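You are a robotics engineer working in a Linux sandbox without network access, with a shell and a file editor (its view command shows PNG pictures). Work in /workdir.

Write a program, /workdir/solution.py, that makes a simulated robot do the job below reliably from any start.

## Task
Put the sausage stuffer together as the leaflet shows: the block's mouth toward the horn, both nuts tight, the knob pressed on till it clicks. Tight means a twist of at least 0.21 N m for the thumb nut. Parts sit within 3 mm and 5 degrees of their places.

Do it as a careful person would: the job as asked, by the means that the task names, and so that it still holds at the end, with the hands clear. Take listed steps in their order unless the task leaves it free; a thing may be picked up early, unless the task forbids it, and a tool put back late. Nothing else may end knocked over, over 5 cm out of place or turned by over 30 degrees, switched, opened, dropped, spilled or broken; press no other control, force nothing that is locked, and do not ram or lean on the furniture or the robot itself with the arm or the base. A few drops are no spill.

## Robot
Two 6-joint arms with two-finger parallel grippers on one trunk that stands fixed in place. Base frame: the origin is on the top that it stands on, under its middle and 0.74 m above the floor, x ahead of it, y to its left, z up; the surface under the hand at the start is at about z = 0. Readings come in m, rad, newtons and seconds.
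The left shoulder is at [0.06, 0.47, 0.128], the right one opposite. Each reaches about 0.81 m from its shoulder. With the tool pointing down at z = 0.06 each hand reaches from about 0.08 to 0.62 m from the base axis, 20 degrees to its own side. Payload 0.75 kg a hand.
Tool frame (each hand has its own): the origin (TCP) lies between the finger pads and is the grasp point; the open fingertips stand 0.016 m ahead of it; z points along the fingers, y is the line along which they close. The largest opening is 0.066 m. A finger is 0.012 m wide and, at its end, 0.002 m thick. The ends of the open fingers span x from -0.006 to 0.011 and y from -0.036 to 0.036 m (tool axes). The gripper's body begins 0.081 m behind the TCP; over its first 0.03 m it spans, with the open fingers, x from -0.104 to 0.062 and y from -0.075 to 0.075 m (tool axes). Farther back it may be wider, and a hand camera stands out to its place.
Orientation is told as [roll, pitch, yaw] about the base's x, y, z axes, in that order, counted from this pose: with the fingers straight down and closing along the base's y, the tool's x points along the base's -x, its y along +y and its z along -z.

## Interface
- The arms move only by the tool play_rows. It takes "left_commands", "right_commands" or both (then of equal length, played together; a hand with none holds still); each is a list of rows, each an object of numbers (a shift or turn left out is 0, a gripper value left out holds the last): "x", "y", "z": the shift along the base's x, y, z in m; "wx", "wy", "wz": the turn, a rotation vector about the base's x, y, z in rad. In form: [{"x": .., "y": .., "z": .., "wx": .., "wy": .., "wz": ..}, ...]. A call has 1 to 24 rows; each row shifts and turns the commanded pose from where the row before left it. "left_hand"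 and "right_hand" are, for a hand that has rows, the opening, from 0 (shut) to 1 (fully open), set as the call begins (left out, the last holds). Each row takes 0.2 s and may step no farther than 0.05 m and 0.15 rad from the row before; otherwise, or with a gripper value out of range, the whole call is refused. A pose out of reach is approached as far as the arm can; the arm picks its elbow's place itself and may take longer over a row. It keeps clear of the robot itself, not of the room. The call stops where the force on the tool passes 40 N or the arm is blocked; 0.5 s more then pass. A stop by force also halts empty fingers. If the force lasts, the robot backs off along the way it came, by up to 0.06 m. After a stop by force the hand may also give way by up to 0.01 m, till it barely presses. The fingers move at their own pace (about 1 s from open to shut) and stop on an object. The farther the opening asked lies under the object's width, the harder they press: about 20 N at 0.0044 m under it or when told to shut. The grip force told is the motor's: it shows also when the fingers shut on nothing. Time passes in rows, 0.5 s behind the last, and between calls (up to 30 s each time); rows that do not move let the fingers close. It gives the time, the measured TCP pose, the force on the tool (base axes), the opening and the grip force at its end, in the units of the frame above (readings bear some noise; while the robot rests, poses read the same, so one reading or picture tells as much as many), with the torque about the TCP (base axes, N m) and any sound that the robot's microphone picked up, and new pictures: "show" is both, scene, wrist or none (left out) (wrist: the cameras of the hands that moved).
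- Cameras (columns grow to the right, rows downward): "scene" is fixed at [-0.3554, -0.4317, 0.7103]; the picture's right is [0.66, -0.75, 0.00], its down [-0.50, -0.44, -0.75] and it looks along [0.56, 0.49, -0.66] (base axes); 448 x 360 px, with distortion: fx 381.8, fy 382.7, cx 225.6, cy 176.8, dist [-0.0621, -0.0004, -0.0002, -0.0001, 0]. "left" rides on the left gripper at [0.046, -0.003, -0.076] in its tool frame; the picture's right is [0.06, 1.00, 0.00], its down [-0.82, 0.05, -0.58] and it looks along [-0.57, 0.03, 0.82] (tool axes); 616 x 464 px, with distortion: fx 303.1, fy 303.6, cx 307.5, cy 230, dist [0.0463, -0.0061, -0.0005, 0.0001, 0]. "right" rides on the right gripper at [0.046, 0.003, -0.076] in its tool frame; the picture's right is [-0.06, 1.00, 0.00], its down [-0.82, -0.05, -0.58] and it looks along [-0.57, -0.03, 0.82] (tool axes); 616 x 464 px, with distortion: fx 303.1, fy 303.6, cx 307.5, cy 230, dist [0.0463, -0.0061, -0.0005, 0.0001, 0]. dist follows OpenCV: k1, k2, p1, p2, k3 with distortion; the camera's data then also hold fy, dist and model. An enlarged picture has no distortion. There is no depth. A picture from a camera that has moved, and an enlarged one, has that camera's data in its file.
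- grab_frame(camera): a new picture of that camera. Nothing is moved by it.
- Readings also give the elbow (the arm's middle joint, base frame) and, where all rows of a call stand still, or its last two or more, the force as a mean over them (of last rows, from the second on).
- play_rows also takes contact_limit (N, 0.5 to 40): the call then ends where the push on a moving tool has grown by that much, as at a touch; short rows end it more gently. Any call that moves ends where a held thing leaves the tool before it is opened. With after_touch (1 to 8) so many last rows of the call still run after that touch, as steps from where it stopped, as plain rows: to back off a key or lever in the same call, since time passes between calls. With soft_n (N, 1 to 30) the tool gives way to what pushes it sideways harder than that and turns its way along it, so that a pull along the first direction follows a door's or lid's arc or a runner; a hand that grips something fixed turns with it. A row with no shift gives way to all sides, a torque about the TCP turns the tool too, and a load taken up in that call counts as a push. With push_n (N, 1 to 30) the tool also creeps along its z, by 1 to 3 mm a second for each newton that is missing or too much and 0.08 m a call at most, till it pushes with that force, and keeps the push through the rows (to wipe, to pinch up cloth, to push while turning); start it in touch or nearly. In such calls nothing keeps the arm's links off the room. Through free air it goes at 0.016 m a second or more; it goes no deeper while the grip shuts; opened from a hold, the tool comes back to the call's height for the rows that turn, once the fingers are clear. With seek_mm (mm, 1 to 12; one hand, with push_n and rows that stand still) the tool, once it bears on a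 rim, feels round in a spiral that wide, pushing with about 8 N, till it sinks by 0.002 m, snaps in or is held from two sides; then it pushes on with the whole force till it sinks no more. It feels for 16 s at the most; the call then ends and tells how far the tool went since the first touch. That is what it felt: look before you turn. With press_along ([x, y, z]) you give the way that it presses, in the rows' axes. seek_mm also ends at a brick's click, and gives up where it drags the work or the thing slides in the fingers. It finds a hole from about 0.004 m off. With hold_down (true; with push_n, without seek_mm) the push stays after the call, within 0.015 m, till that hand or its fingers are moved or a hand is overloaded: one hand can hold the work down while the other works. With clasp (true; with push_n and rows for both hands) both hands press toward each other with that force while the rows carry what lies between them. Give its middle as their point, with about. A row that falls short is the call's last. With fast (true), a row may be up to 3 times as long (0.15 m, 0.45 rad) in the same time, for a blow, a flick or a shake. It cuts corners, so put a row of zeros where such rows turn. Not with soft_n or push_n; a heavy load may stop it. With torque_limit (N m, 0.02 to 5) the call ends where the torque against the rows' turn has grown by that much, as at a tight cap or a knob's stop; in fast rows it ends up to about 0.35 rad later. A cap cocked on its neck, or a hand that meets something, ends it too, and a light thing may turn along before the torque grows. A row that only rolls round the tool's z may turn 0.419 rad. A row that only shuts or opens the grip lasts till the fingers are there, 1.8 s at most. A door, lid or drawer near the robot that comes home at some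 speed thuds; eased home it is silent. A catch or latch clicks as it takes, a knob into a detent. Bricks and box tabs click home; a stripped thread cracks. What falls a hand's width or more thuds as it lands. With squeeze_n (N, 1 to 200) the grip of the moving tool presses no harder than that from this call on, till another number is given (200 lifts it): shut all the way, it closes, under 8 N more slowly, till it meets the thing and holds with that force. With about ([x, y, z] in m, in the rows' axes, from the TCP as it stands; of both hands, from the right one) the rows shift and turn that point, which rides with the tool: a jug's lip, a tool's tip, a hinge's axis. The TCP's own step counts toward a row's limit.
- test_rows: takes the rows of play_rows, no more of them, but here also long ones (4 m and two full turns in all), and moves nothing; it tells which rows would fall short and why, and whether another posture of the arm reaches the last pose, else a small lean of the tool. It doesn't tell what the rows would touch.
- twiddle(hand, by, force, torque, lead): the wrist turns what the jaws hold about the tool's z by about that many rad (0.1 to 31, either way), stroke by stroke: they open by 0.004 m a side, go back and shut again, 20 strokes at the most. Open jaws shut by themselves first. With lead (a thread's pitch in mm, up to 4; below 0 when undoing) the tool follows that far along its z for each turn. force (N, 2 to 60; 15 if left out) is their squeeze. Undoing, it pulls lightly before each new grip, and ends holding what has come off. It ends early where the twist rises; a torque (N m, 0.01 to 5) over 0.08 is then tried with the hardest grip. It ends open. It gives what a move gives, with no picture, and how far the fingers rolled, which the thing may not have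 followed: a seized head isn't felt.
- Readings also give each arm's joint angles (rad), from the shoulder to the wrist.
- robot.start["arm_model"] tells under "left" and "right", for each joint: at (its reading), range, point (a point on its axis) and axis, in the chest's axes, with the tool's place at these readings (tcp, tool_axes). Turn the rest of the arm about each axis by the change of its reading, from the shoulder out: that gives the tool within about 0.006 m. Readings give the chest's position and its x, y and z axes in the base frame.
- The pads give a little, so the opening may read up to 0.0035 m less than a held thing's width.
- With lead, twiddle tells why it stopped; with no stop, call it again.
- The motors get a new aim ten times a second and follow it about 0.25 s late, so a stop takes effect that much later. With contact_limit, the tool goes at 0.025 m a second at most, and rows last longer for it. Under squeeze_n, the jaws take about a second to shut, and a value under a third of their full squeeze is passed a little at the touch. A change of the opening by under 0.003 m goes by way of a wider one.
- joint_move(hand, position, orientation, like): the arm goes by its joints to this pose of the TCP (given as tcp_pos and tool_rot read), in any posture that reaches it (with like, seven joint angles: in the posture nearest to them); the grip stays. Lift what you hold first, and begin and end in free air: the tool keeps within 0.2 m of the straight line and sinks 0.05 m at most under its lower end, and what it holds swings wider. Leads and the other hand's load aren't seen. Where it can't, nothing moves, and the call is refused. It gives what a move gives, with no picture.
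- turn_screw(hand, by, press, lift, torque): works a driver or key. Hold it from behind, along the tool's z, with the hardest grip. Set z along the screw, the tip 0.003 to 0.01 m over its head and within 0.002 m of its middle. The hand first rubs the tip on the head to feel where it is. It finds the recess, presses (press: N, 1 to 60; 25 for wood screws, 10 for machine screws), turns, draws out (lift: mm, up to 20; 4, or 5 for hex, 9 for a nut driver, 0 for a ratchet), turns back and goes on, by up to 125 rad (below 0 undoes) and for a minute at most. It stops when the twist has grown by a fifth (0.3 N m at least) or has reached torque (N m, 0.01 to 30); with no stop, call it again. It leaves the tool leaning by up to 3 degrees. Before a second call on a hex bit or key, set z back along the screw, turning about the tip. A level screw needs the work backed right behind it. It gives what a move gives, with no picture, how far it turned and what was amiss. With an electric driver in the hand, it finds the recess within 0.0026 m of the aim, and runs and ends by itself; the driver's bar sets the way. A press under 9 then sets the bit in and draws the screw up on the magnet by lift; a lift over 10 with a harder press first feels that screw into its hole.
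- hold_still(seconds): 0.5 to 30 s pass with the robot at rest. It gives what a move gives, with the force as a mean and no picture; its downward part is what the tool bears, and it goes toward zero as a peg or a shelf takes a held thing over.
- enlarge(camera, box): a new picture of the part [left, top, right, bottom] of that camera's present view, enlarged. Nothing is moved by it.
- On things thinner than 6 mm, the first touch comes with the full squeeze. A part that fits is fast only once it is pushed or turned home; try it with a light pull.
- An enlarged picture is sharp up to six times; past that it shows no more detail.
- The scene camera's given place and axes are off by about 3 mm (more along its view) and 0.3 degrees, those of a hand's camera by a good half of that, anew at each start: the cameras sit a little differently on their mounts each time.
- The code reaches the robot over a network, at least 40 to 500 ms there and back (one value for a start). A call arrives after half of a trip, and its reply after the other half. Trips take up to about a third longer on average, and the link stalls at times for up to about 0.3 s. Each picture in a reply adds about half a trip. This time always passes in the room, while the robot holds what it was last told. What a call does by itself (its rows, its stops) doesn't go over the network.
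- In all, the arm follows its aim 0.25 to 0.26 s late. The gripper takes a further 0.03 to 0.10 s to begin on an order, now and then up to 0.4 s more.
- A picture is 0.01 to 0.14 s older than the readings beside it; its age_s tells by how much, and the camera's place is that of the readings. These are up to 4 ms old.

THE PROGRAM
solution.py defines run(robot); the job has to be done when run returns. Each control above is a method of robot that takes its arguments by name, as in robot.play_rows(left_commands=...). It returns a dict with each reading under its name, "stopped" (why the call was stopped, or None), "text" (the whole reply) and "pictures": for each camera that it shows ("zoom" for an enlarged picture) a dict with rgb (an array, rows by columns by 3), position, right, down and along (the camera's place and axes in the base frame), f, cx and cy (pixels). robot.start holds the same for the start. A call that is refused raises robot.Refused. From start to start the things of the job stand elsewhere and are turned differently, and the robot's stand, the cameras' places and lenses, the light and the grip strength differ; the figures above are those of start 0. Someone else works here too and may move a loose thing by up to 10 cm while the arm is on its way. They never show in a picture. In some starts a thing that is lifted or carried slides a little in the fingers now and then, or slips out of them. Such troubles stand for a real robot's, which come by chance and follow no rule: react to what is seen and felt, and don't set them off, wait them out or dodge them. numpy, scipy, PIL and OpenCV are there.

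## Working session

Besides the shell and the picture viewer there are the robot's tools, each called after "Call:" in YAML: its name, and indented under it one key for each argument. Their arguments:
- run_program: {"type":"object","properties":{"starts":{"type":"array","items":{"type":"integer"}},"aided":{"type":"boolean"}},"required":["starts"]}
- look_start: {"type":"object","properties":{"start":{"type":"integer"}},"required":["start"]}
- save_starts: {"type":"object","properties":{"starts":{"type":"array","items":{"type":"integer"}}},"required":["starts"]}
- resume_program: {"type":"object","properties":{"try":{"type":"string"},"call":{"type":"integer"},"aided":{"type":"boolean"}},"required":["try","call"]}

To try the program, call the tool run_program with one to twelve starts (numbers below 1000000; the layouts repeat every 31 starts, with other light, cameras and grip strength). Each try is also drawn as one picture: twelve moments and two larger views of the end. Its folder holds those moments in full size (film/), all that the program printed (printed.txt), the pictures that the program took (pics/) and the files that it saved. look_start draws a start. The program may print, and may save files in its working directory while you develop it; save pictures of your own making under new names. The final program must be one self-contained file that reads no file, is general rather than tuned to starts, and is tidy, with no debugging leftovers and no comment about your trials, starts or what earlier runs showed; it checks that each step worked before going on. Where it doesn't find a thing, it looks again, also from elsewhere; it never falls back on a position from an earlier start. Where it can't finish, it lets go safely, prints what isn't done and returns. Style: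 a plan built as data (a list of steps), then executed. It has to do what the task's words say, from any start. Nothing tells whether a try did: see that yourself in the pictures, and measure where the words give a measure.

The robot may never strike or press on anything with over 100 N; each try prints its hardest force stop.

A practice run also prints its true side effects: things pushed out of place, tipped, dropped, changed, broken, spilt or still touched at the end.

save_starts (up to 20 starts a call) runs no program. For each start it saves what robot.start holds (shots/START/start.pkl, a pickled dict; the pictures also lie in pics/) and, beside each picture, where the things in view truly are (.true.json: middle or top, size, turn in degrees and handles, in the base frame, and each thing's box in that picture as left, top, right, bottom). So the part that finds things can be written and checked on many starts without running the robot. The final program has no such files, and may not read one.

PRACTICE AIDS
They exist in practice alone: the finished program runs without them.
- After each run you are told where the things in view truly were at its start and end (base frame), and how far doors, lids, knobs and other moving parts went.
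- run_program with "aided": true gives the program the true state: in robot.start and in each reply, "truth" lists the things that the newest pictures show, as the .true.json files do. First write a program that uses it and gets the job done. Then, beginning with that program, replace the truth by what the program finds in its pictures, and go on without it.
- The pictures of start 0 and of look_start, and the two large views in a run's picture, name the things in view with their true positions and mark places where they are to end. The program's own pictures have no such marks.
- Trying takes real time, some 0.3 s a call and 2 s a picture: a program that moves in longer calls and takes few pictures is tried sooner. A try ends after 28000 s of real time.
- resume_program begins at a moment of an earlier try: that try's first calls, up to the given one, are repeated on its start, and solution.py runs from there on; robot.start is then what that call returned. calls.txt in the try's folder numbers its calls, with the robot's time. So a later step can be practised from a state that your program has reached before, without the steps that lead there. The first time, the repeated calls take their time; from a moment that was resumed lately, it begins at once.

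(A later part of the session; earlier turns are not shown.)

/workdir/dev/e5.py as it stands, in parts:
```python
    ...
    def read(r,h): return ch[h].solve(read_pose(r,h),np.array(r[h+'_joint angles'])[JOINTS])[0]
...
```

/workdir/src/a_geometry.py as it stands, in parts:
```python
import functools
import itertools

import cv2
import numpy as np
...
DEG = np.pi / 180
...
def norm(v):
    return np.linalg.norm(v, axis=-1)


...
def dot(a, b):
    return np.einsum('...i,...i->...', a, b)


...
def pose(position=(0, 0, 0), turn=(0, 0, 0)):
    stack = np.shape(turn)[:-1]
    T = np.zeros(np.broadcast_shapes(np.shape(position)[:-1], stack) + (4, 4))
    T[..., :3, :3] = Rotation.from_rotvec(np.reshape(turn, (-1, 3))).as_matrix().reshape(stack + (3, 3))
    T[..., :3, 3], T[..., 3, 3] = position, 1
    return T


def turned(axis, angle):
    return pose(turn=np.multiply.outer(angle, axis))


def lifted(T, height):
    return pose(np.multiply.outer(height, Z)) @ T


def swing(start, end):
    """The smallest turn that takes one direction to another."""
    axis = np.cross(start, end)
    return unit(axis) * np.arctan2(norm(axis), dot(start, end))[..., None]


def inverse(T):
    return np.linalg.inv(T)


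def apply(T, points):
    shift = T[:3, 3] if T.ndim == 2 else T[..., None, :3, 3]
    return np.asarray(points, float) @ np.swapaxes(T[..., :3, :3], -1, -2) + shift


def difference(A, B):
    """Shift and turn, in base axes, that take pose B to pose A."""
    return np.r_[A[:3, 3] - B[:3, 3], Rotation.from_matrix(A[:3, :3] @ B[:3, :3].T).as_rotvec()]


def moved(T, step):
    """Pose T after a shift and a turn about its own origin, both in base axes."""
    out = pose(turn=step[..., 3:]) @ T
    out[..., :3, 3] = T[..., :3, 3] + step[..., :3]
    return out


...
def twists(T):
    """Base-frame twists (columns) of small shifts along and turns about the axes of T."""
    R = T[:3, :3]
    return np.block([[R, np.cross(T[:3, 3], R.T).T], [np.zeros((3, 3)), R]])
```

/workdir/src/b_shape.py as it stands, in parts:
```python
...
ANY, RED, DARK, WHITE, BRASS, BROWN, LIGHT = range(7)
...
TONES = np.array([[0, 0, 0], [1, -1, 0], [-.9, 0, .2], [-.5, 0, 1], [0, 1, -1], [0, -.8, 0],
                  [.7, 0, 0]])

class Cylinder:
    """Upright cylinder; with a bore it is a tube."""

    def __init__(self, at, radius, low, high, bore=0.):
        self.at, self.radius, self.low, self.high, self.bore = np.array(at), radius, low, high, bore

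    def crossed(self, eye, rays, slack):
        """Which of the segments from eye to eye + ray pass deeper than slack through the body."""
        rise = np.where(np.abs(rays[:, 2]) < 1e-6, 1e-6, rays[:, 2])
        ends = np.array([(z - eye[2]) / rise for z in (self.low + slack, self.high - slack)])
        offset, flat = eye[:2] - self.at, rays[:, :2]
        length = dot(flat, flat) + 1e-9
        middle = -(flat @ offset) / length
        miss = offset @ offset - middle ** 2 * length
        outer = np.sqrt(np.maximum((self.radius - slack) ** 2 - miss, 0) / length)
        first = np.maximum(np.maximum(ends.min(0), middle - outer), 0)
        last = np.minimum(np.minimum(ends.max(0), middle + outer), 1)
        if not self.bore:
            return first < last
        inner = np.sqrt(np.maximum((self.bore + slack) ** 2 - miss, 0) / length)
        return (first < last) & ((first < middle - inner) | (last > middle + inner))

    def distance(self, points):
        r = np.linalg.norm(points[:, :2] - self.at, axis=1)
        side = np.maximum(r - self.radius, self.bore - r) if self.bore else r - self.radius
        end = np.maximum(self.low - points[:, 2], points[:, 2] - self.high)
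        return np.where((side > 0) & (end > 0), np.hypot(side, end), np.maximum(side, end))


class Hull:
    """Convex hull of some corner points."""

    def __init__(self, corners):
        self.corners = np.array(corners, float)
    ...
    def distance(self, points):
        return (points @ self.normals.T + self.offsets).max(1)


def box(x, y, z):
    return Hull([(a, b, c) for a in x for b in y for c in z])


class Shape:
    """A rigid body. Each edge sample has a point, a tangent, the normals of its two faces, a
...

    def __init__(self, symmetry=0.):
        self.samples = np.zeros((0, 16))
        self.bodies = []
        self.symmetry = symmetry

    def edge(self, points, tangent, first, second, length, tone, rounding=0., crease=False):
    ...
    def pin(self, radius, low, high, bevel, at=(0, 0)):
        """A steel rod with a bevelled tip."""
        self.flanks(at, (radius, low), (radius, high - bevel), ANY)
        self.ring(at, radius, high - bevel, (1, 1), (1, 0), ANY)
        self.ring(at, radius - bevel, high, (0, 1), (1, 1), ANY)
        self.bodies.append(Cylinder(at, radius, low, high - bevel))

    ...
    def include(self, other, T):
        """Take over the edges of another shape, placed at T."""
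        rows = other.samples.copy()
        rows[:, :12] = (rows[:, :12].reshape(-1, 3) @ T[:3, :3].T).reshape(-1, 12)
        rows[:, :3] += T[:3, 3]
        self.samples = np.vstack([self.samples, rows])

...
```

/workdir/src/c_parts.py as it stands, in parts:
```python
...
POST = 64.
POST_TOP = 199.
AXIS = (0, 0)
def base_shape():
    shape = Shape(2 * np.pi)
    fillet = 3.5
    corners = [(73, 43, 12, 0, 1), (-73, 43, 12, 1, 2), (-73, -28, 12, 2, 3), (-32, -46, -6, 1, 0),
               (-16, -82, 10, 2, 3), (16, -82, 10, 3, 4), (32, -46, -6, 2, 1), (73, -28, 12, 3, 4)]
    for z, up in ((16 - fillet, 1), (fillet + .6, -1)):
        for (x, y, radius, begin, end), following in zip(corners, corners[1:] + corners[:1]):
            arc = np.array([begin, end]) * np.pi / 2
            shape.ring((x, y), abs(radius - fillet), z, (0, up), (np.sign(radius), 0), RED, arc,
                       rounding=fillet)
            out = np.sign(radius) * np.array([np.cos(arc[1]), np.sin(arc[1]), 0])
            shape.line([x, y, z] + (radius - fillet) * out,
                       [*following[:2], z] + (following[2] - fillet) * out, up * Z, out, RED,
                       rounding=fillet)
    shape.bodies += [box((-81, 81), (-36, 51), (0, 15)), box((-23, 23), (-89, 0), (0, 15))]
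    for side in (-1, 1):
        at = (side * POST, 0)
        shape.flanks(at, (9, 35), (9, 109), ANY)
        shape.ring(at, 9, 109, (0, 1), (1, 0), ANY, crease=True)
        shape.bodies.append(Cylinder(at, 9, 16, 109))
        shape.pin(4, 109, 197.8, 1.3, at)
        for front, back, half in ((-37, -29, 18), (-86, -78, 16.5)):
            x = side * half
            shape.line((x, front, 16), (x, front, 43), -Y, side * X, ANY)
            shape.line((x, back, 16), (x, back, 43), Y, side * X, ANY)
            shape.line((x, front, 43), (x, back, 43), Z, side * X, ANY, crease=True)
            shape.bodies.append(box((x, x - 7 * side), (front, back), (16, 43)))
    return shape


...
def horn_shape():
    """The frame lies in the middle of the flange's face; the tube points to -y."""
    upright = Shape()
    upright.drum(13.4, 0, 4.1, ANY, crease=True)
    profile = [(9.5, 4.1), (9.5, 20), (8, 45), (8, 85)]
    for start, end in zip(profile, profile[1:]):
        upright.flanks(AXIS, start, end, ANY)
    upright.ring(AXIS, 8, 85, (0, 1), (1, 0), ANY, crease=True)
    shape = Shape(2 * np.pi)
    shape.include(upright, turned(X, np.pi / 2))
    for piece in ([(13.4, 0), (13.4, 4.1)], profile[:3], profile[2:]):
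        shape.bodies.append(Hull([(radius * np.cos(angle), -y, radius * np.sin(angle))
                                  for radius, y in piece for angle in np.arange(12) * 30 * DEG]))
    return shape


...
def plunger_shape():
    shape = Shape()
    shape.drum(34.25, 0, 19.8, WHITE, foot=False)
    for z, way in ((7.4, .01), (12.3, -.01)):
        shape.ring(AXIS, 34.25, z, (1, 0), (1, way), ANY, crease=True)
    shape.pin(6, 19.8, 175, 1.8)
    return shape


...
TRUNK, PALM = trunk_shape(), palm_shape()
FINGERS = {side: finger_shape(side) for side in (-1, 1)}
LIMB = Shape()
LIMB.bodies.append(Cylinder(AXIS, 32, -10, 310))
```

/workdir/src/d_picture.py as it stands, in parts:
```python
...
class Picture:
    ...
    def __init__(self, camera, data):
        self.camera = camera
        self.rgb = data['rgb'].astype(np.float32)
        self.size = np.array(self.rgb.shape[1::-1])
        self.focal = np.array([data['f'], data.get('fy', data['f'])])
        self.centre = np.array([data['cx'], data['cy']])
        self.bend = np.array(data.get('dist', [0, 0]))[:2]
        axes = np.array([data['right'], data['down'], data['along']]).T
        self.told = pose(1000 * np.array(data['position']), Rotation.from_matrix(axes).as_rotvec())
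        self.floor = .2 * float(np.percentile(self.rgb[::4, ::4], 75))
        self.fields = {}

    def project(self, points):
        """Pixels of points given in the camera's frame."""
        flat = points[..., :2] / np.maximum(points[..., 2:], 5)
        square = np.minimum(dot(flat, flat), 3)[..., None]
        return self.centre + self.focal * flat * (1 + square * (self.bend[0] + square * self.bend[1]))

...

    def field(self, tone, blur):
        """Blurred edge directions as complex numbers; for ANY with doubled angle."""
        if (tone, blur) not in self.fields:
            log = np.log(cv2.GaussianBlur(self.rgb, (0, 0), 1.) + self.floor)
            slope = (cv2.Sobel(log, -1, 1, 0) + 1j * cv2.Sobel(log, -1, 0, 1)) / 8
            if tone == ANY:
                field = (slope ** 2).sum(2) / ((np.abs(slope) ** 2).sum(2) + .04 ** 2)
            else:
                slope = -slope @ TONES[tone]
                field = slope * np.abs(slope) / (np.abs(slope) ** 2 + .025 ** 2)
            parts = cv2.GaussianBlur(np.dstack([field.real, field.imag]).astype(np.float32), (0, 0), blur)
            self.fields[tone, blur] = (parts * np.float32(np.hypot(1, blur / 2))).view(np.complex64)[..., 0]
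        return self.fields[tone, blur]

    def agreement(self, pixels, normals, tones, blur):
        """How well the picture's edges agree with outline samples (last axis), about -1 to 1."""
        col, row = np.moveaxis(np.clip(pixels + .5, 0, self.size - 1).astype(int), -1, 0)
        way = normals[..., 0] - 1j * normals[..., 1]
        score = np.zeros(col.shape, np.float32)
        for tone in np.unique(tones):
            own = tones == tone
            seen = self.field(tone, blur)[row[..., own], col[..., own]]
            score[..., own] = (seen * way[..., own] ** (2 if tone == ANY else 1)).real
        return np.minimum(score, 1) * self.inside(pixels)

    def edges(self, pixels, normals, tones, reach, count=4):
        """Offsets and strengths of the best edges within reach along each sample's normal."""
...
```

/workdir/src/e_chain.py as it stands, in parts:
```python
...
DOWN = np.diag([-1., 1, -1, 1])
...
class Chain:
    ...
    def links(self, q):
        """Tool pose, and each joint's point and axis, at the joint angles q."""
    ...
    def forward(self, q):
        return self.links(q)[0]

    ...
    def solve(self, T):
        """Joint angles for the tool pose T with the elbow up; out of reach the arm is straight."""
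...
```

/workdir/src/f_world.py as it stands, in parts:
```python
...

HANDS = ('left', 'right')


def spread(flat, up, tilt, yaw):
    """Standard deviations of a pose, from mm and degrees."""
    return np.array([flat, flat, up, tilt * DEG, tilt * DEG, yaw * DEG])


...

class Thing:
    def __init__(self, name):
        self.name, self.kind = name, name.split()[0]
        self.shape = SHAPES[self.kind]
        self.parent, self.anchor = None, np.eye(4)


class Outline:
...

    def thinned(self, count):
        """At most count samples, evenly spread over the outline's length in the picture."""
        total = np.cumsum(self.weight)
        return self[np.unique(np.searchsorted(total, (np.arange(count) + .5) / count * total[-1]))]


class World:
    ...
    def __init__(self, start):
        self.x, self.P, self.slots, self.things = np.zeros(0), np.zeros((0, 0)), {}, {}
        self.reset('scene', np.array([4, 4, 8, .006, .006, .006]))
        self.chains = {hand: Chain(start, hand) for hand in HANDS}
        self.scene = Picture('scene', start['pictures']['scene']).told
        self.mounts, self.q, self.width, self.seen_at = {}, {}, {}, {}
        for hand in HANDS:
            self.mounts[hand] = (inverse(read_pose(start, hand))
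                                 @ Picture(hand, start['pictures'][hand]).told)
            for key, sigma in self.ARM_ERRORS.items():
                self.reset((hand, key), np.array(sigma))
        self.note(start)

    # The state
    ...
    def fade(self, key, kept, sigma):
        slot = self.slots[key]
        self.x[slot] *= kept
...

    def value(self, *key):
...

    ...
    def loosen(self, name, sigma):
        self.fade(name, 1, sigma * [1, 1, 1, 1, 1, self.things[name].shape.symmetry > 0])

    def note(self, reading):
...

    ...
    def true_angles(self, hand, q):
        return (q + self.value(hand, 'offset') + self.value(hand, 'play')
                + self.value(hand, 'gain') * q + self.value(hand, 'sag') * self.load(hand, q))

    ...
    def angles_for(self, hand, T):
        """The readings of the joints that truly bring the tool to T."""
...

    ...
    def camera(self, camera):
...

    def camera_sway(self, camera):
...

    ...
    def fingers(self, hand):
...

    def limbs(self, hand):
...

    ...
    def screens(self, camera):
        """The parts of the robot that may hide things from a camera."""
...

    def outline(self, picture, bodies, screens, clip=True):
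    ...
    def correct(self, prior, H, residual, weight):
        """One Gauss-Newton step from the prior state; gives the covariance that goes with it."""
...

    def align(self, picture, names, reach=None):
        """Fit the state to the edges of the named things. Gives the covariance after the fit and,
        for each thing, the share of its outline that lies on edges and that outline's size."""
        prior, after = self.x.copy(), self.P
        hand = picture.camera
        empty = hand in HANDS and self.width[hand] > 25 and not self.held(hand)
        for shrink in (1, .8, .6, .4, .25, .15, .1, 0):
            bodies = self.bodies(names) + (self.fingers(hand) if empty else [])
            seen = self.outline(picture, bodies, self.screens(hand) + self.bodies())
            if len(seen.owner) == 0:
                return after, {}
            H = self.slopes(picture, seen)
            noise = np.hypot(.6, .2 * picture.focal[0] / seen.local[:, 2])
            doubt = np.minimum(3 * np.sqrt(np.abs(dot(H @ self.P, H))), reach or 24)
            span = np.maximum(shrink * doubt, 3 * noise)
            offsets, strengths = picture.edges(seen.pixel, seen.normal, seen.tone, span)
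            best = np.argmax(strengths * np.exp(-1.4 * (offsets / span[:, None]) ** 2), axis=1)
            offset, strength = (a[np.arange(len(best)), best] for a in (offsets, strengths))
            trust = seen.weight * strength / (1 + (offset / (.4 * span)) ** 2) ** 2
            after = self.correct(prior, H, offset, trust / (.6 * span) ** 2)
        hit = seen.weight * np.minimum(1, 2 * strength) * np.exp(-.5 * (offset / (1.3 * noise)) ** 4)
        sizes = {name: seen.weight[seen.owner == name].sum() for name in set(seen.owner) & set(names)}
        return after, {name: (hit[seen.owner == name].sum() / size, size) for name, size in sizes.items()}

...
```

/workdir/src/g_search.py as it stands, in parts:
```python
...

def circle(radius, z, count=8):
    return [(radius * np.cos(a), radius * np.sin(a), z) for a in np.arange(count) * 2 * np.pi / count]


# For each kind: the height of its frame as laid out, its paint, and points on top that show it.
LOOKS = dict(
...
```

```bash
cd /workdir; python3 - <<'E'
p='src/b_shape.py'; s=open(p).read()
s=s.replace('''        return np.where((side > 0) & (end > 0), np.hypot(side, end), np.maximum(side, end))
''','''        return np.where((side > 0) & (end > 0), np.hypot(side, end), np.maximum(side, end))

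    def surface(self, spacing):
        rings = [(self.radius, z) for z in spaced(self.low, self.high, spacing)]
        rings += [(r, z) for r in spaced(self.bore, self.radius, spacing)[:-1] for z in (self.low, self.high)]
        return np.vstack([circle(r, z, int(2 * np.pi * r / spacing) + 3) for r, z in rings]) + [*self.at, 0]
''')
s=s.replace('''        return (points @ self.normals.T + self.offsets).max(1)
''','''        return (self.normals @ points.T + self.offsets[:, None]).max(0)

    def surface(self, spacing):
        points, inner = [], []
        for face in self.corners[ConvexHull(self.corners).simplices]:
            count = int(norm(face - np.roll(face, 1, 0)).max() / spacing) + 1
            mix = np.array([(a, b, count - a - b) for a in range(count + 1) for b in range(count + 1 - a)])
            points.append(mix @ face / count)
            inner.append(np.count_nonzero(mix, axis=1))
        points = np.vstack(points)[np.argsort(np.concatenate(inner))]
        return points[np.unique(points // (.8 * spacing), axis=0, return_index=True)[1]]
''')
s=s.replace('''

class Cylinder:''','''

def spaced(start, end, spacing):
    return np.linspace(start, end, int(abs(end - start) / spacing) + 2)


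def circle(radius, z, count=8):
    return [(radius * np.cos(a), radius * np.sin(a), z) for a in np.arange(count) * 2 * np.pi / count]


class Cylinder:''',1)
open(p,'w').write(s)

p='src/g_search.py'; s=open(p).read()
a=s.index("\ndef circle"); b=s.index("# For each kind")
s=s[:a]+s[b:]
open(p,'w').write(s)

p='src/d_picture.py'; s=open(p).read()
s=s.replace('''    def field(self, tone, blur):''','''    @functools.cached_property
    def slope(self):
        log = np.log(cv2.GaussianBlur(self.rgb, (0, 0), 1.) + self.floor)
        return (cv2.Sobel(log, -1, 1, 0) + 1j * cv2.Sobel(log, -1, 0, 1)) / 8

    def field(self, tone, blur):''')
a=s.index("        if (tone, blur) not in self.fields:"); b=s.index("    def agreement")
s=s[:a]+'''        if tone not in self.fields:
            if tone == ANY:
                field = dot(self.slope, self.slope) / (dot(self.slope, self.slope.conj()) + .04 ** 2)
            else:
                slope = -self.slope @ TONES[tone]
                field = slope * np.abs(slope) / (np.abs(slope) ** 2 + .025 ** 2)
            self.fields[tone] = np.dstack([field.real, field.imag]).astype(np.float32)
        if (tone, blur) not in self.fields:
            parts = cv2.GaussianBlur(self.fields[tone], (0, 0), blur) * np.float32(np.hypot(1, blur / 2))
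            self.fields[tone, blur] = parts.view(np.complex64)[..., 0]
        return self.fields[tone, blur]

'''+s[b:]
open(p,'w').write(s)

p='src/f_world.py'; s=open(p).read()
a=s.index("    def align(self")
s=s[:a]+'''    def match(self, picture, names, shrink, reach):
        """Pair the outlines with the picture's edges. Gives slopes, offsets and weights for a fit."""
        hand = picture.camera
        empty = hand in HANDS and self.width[hand] > 25 and not self.held(hand)
        bodies = self.bodies(names) + (self.fingers(hand) if empty else [])
        seen = self.outline(picture, bodies, self.screens(hand) + self.bodies()) if bodies else []
        if len(seen) == 0:
            return np.zeros((0, len(self.x))), np.zeros(0), np.zeros(0)
        H = self.slopes(picture, seen)
        noise = np.hypot(.6, .2 * picture.focal[0] / seen.local[:, 2])
        doubt = np.minimum(3 * np.sqrt(np.abs(dot(H @ self.P, H))), reach * noise)
        span = np.maximum(shrink * doubt, 3 * noise)
        offsets, strengths = picture.edges(seen.pixel, seen.normal, seen.tone, span)
        best = np.argmax(strengths * np.exp(-1.4 * (offsets / span[:, None]) ** 2), axis=1)
        offset, strength = (a[np.arange(len(best)), best] for a in (offsets, strengths))
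        trust = seen.weight * strength / (1 + (offset / (.4 * span)) ** 2) ** 2
        hit = seen.weight * np.minimum(1, 2 * strength) * np.exp(-.5 * (offset / (1.3 * noise)) ** 4)
        for name in set(seen.owner):
            own = seen.owner == name
            size = seen.weight[own].sum()
            trust[own] /= 1 + trust[own].sum() / 40
            picture.fits[name] = Fit(hit[own].sum() / size, size)
        return H, offset, trust / (.6 * span) ** 2

    def align(self, pictures, names, reach=14):
        """Fit the state to the things named for each picture; gives the covariance after the fit."""
        prior = self.x.copy()
        for shrink in (1, .75, .5, .3, .15, 0):
            matches = [self.match(picture, some, shrink, reach) for picture, some in zip(pictures, names)]
            after = self.correct(prior, *map(np.concatenate, zip(*matches)))
        return after

    def observe(self, pictures):
        """Learn from pictures, leaving out the things that they don't show where expected."""
        prior = self.x.copy()
        names = [name for name in self.things if name != 'leaflet']
        after = self.align(pictures, [names] * len(pictures))
        shown = [[name for name in names if name in picture.fits] for picture in pictures]
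        good = [[name for name in some if picture.fits[name].share > .35]
                for picture, some in zip(pictures, shown)]
        if good != shown:
            self.x = prior
            after = self.align(pictures, good)
        self.P = after

    def held(self, hand):
        return next((name for name, thing in self.things.items() if thing.parent == hand), None)

    def orient(self, picture, names):
        """Find a hand camera's pose from known things when it may be many degrees off."""
        def sway():
            C = self.camera(picture.camera)
            return C, np.linalg.solve(twists(pose(C[:3, 3])), self.camera_sway(picture.camera))

        def judge(draws, scale):
            pixels = picture.project(apply(inverse(moved(C, draws @ root.T)), seen.point))
            return picture.agreement(pixels, seen.normal, seen.tone, round(12 * scale ** .55, 1)).mean(1)

        seen = self.outline(picture, self.bodies(names), self.bodies(names)).thinned(160)
        if len(seen) == 0:
            return 0.
        C, J = sway()
        root = np.linalg.cholesky(J @ self.P @ J.T + np.diag(spread(3, 3, .1, .5) ** 2))
        best, score = narrow(judge, 12000)
        target, prior = moved(C, root @ best), self.x.copy()
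        for _ in range(4):
            C, J = sway()
            self.correct(prior, J, difference(target, C), spread(.1, .1, .02, .02) ** -2)
        return score

    def seek(self, pictures, name, sigma, pivot):
        """Find a thing that may have shifted, and turned about a pivot, by some sigma."""
        def shifted(draws):
            return moved(pose(pivot), draws * sigma) @ pose(-pivot)

        def judge(draws, scale):
            motion, scores = shifted(draws), []
            for picture, seen in views:
                pixels = picture.project(apply(inverse(self.camera(picture.camera)) @ motion, seen.point))
                blur = .4 * sigma[:3].mean() * scale ** .55 * picture.focal[0] / seen.local[:, 2].mean()
                scores.append(picture.agreement(pixels, seen.normal, seen.tone, max(1, round(blur))))
            return np.hstack(scores).mean(1)

        views = [(picture, self.outline(picture, self.bodies([name]), self.screens(picture.camera) + self.bodies()))
                 for picture in pictures]
        views = [(picture, seen.thinned(90)) for picture, seen in views if seen.weight.sum() > 10]
        best, score = narrow(judge, 4000) if views else (np.zeros(6), 0.)
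        thing, T = self.things[name], self.pose(name)
        found = shifted(best) @ T
        if thing.shape.spindle is not None:
            axes = [U[:3, :3] @ thing.shape.spindle for U in (T, found)]
            found = moved(T, np.r_[found[:3, 3] - T[:3, 3], swing(*axes)])
        self.put(name, found, np.minimum(sigma, spread(1, 1, 1.5, 1.5)), thing.parent)
        return score
'''
s=s.replace('''class Thing:''','''def narrow(judge, count):
    """Random search, from coarse to fine, for six numbers of about unit size; gives their score too."""
    rng, best = np.random.default_rng(0), np.zeros((1, 6))
    for scale, share, keep in ((1, 1, 60), (.25, .5, 30), (.1, .3, 10), (.04, .15, 5), (.015, .1, 1)):
        draws = best[rng.integers(len(best), size=int(share * count))]
        draws = draws + scale * rng.uniform(.3, 1.4, (len(draws), 1)) * rng.normal(size=draws.shape)
        draws[:len(best)], draws[-1] = best, 0
        score = judge(draws, scale) - .003 * dot(draws, draws)
        best = draws[np.argsort(-score)[:keep]]
    return best[0], float(score.max())


class Fit(NamedTuple):
    """The share of a thing's outline that lies on edges, and the number of samples along it."""
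    share: float = 0.
    size: float = 0.


class Thing:''')
s=s.replace('''    def thinned(self, count):''','''    def __len__(self):
        return len(self.owner)

    def thinned(self, count):''')
s=s.replace('''        total = np.cumsum(self.weight)
        return self[np.unique(np.searchsorted(total, (np.arange(count) + .5) / count * total[-1]))]''','''        marks = (np.arange(count) + .5) / count * self.weight.sum()
        return self[np.unique(np.searchsorted(np.cumsum(self.weight), marks))] if len(self) else self''')
s=s.replace('''        self.fade(name, 1, sigma * [1, 1, 1, 1, 1, self.things[name].shape.symmetry > 0])''','''        """Allow that a thing has moved by about sigma, which is given in base axes."""
        own, spindle = self.pose(name)[:3, :3].T, self.things[name].shape.spindle
        root = np.kron(np.eye(2), own) * sigma
        if spindle is not None:
            root[3:] *= 1 - spindle[:, None]
        self.P[self.slots[name], self.slots[name]] += root @ root.T''')
s=s.replace("        return (q + self.value(hand, 'offset')","        return (q + self.value(hand, 'offset')")
open(p,'w').write(s)

p='src/d_picture.py'; s=open(p).read()
s=s.replace("        self.fields = {}\n","        self.fields, self.fits = {}, {}\n")
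open(p,'w').write(s)
p='src/a_geometry.py'; s=open(p).read()
s=s.replace("import itertools\n","import itertools\nfrom typing import NamedTuple\n")
open(p,'w').write(s)
p='src/b_shape.py'; s=open(p).read()
s=s.replace('''    def __init__(self, symmetry=0.):
        self.samples = np.zeros((0, 16))
        self.bodies = []
        self.symmetry = symmetry
''','''    def __init__(self, period=0.):
        """The shape looks the same after a turn by period about z; with 0 it is round."""
        self.samples = np.zeros((0, 16))
        self.bodies = []
        self.period, self.spindle = period, None if period else Z
''')
open(p,'w').write(s)
p='src/c_parts.py'; s=open(p).read()
s=s.replace("    shape.include(upright, turned(X, np.pi / 2))\n","    shape.spindle = Y\n    shape.include(upright, turned(X, np.pi / 2))\n")
s=s.replace("POST_TOP = 199.","POST_TOP = 197.8\nROD_TOP = 175.").replace("shape.pin(4, 109, 197.8, 1.3, at)","shape.pin(4, 109, POST_TOP, 1.3, at)").replace("shape.pin(6, 19.8, 175, 1.8)","shape.pin(6, 19.8, ROD_TOP, 1.8)")
open(p,'w').write(s)
p='src/g_search.py'; s=open(p).read()
s=s.replace("shape.symmetry","shape.period")
open(p,'w').write(s)
E
cat > src/h_room.py <<'E'
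from g_search import *
# ---------------------------------------------------------------------------------------------
# Free space: clearance, routes, grasps and viewpoints
# ---------------------------------------------------------------------------------------------


class Trouble(Exception):
    """Something did not go as it should."""


@functools.cache
def skin(shape):
    spacing = 11 if shape is PALM else 7
    return np.vstack([body.surface(spacing) for body in shape.bodies])


class Room:
    """The free space of one hand with a given opening and with whatever it holds."""

    def __init__(self, world, hand, opening=None, ignore=()):
        self.world, self.hand, self.chain = world, hand, world.chains[hand]
        held, other = world.held(hand), OTHER[hand]
        opening = world.width[hand] if opening is None else opening
        points = [skin(PALM)] + [skin(FINGERS[side]) + side * opening / 2 * Y for side in (-1, 1)]
        if held:
            points.append(apply(inverse(world.pose(hand)) @ world.pose(held), skin(world.things[held].shape)))
        points = np.vstack(points)
        cell = np.unique(points // 30, axis=0, return_inverse=True)[1].ravel()
        sizes = np.bincount(cell)
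        self.clusters = np.array([np.resize(points[cell == i], (sizes.max(), 3)) for i in range(len(sizes))])
        self.centres = self.clusters.mean(1)
        self.radii = norm(self.clusters - self.centres[:, None]).max(1)
        bodies = [body for body in world.bodies() if body[0] != held and body[0] not in ignore]
        bodies += [(None, TRUNK, np.eye(4)), (None, TABLE, pose(world.floor * Z))]
        bodies += [] if other in ignore else world.limbs(other) + world.fingers(other)
        self.obstacles = [(shape, inverse(T)) for _, shape, T in bodies]

    def gaps(self, poses, limit):
        """For each tool pose (rows) the gap to each obstacle, up to a limit."""
        _, joints, _ = self.chain.links(self.chain.solve(poses))
        along = np.linspace(0, 1, 10)[:, None]
        forearm = joints[:, [2]] * (1 - along) + joints[:, [4]] * along
        centres = np.hstack([apply(poses, self.centres), forearm])
        gaps = np.full((len(poses), len(self.obstacles)), float(limit))
        for column, (shape, to_own) in zip(gaps.T, self.obstacles):
            rough = shape.distance(apply(to_own, centres.reshape(-1, 3))).reshape(len(poses), -1)
            np.minimum(column, rough[:, len(self.radii):].min(1) - LIMB_RADIUS, out=column)
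            row, cluster = np.nonzero(rough[:, :len(self.radii)] - self.radii < limit)
            if len(row):
                points = apply(to_own @ poses[row], self.clusters[cluster])
                np.minimum.at(column, row, shape.distance(points.reshape(-1, 3)).reshape(len(row), -1).min(1))
        return gaps

    def cost(self, poses, wanted=12):
        """What speaks against each tool pose: narrow gaps, joints near their ends, a twisted wrist."""
        flat = poses.reshape(-1, 4, 4)
        q = self.world.angles_for(self.hand, flat)
        margin, cost = self.chain.margin(q), np.full(len(flat), np.inf)
        able = margin > .04
        if able.any():
            gaps = self.gaps(flat[able], wanted)
            cost[able] = (20 * (1 - gaps / wanted) ** 2 + 40 * np.maximum(2 - gaps, 0)).sum(1)
        cost += 100 * np.maximum(.25 - margin, 0) ** 2 + .1 * np.abs(q[:, [3, 5]]).sum(1)
        return cost.reshape(poses.shape[:-2])

    def path(self, start, end, vias=()):
        """Closely spaced tool poses by way of some points. The tool turns between the first and
        the last of these, and so that what it holds upright at both ends stays upright."""
        corners = np.array([start[:3, 3], *vias, end[:3, 3]])
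        first, last = self.chain.solve(start), self.chain.solve(end)
        legs = norm(np.diff(corners, axis=0)) + .01
        turning = np.r_[0, legs[1:-1], 0] if len(vias) else legs
        turning = turning / turning.sum()
        marks = np.r_[0, np.cumsum(np.hypot(legs, 130 * np.abs(last - first)[3:].max() * turning))]
        at = spaced(0, marks[-1], 9)
        share = np.interp(at, marks, np.r_[0, np.cumsum(turning)])[:, None]
        poses = self.chain.forward(first + share * (last - first))
        up = start[2, :3] + share * (end[2, :3] - start[2, :3])
        poses = pose(turn=swing(dot(poses[:, :3, :3], up[:, None]), Z)) @ poses
        poses[:, :3, 3] = np.transpose([np.interp(at, marks, column) for column in corners.T])
        return poses

    def route(self, end, wanted=22):
        """A short path with room to spare from where the tool is, and the least gap at each pose."""
        start, rng = self.world.pose(self.hand), np.random.default_rng(0)
        a, b = start[:3, 3], end[:3, 3]
        options = [[]]
        for _ in range(400):
            top = max(a[2], b[2]) + 220 * rng.uniform() ** 2
            near, far = (p + (top - p[2]) * min(1, rng.uniform(0, 1.4)) * Z for p in (a, b))
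            middle = near + rng.uniform(.2, .8) * (far - near) + 90 * rng.uniform() * rng.normal(size=3)
            options.append([near, np.r_[middle[:2], top], far])
        lengths = [norm(np.diff([a, *vias, b], axis=0)).sum() for vias in options]
        least = np.minimum(self.gaps(np.array([start, end]), 7).min(0) - 1.5, 5)
        best, found, patience = np.inf, None, np.inf
        for i in np.argsort(lengths):
            if lengths[i] > best - 60 or patience < 0:
                break
            poses = self.path(start, end, options[i])
            q = self.world.angles_for(self.hand, poses)
            margin = self.chain.margin(q)
            if margin.min() < min(.02, margin[0] - .01) or np.abs(np.diff(q, axis=0)).max() > 1:
                continue
            patience -= 1
            if (self.gaps(poses[::4], 5) < least).any():
                continue
            gaps = self.gaps(poses, wanted)
            cost = lengths[i] + 100 * ((1 - gaps / wanted) ** 2).sum()
            if cost < best and (gaps >= least).all():
                best, found, patience = cost, (poses, gaps.min(1)), 40
        if found is None:
            raise Trouble(f'the {self.hand} hand has no free way')
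        return found

    def viewpoint(self, target, distance, azimuth, slope, roll):
        """A free tool pose whose camera sees the target from about the given place. The azimuth is
        that of the line of sight, the slope is counted from straight down."""
        changes = np.array(list(itertools.product((0, 1, 2, 3), (0, 1, -1, 2, -2), (0, 1, -1, 2, -2),
                                                  (0, 1, -1, 2, -2, 4, -4))))
        distances, azimuths, slopes, rolls = ([distance, azimuth, slope, roll] + changes * [25, .25, .15, .4]).T
        poses = (pose(target) @ turned(Z, azimuths) @ turned(Y, np.pi - slopes) @ turned(Z, rolls)
                 @ pose(np.outer(-distances, Z), SIGHT * Y) @ pose(-self.world.mounts[self.hand][:3, 3]))
        cost = 3 * self.cost(poses, 22) + dot(changes, changes)
        if cost.min() > 100:
            raise Trouble(f'the {self.hand} hand has no place to look from')
        return poses[cost.argmin()]


# The angle between the tool's axis and the line of sight that passes clear of the open fingers.
SIGHT = 18 * DEG
# The point of the tool that bears on a held thing.
PAD = np.array([3, 0, 10])


class Grip(NamedTuple):
    """How a kind of thing may be held: its width there, the opening before and after, points of
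    the thing for the pads, the greatest tilt of the tool and its heading, both in degrees."""
    width: float
    opening: float
    points: list
    tilt: int = 45
    heading: int = 0


GRIPS = dict(block=Grip(46, 63, [(0, 0, 19)], 50, 90),
             horn=Grip(17, 36, [(0, -33, -1)], 30, 90),
             barrel=Grip(2, 24, [(0, 37, 89)], 10),
             plunger=Grip(12, 38, [(0, 0, z) for z in (100, 120, 140)]),
             lid=Grip(31.2, 52, [(0, 0, 21)]),
             sleeve=Grip(17.7, 38, [(0, 0, 50)], 55),
             bar=Grip(33.6, 52, [(0, 0, 7)]),
             bush=Grip(29.8, 48, [(0, 0, 20)]),
             nut=Grip(31.4, 50, [(0, 0, 13)]),
             knob=Grip(43.7, 62, [(0, 0, 28)]))


class Grasp(NamedTuple):
    """The tool's pose on the thing, the thing's turn at its seat, and how far above the seat it is
    let go to slide home."""
    tool: np.ndarray
    spin: float
    slide: float


def backed(T, distance):
    return T @ pose(-distance * Z)


def choose_grasp(world, hand, name, seat, height, slides=(0,)):
    """The grasp with most room both where the thing is and on the way down from height to its seat."""
    thing = world.things[name]
    grip = GRIPS[thing.kind]
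    styles = list(itertools.product(grip.points, (0, 180), range(-grip.tilt, grip.tilt + 1, 5)))
    if thing.shape.period == 0 and not np.any(np.array(grip.points)[:, :2]):
        styles = [style for style in styles if style[1] == 0]
    tools = np.array([pose(point, (grip.heading + flip) * DEG * Z) @ DOWN @ turned(Y, tilt * DEG) @ pose(-PAD)
                      for point, flip, tilt in styles])
    spins = np.arange(0, 359 * DEG, thing.shape.period or 15 * DEG)
    tools = turned(Z, spins) @ tools[:, None]
    room = Room(world, hand, grip.opening, ignore=[OTHER[hand]])
    taken = world.pose(name) @ tools
    taking = room.cost(taken) + room.cost(backed(taken, 40)) + 8 * (1 + taken[..., 2, 2])
    room = Room(world, hand, grip.width + 10, ignore=[name, OTHER[hand]])
    put = seat @ tools
    putting = np.array([room.cost(lifted(put, slide)) + .3 * slide for slide in slides])
    putting += room.cost(lifted(put, height)) + room.cost(lifted(put, .6 * height)) + 8 * (1 + put[..., 2, 2])
    total = taking.min(1) + putting.min((0, 2))
    style = total.argmin()
    if total[style] > 150:
        raise Trouble(f'there is no room to handle the {name}')
    slide, spin = np.unravel_index(putting[:, style].argmin(), (len(slides), len(spins)))
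    best = taking[style].argmin()
    return Grasp(tools[style, best], spins[spin] - spins[best], slides[slide])
E
python3 - <<'E'
p='/workdir/src/c_parts.py'; s=open(p).read()
s=s.replace('''LIMB = Shape()
LIMB.bodies.append(Cylinder(AXIS, 32, -10, 310))''','''LIMB, LIMB_RADIUS, TABLE = Shape(), 32, Shape()
LIMB.bodies.append(Cylinder(AXIS, LIMB_RADIUS, -10, 310))
TABLE.bodies.append(box((-1000, 1000), (-1000, 1000), (-1000, 0)))''')
open(p,'w').write(s)
p='/workdir/src/f_world.py'; s=open(p).read()
s=s.replace("HANDS = ('left', 'right')\n","HANDS = ('left', 'right')\nOTHER = dict(left='right', right='left')\n")
s=s.replace("        self.note(start)\n","        self.floor = POST_TOP + 10\n        self.note(start)\n")
open(p,'w').write(s)
E
```

```text
(no output)
```

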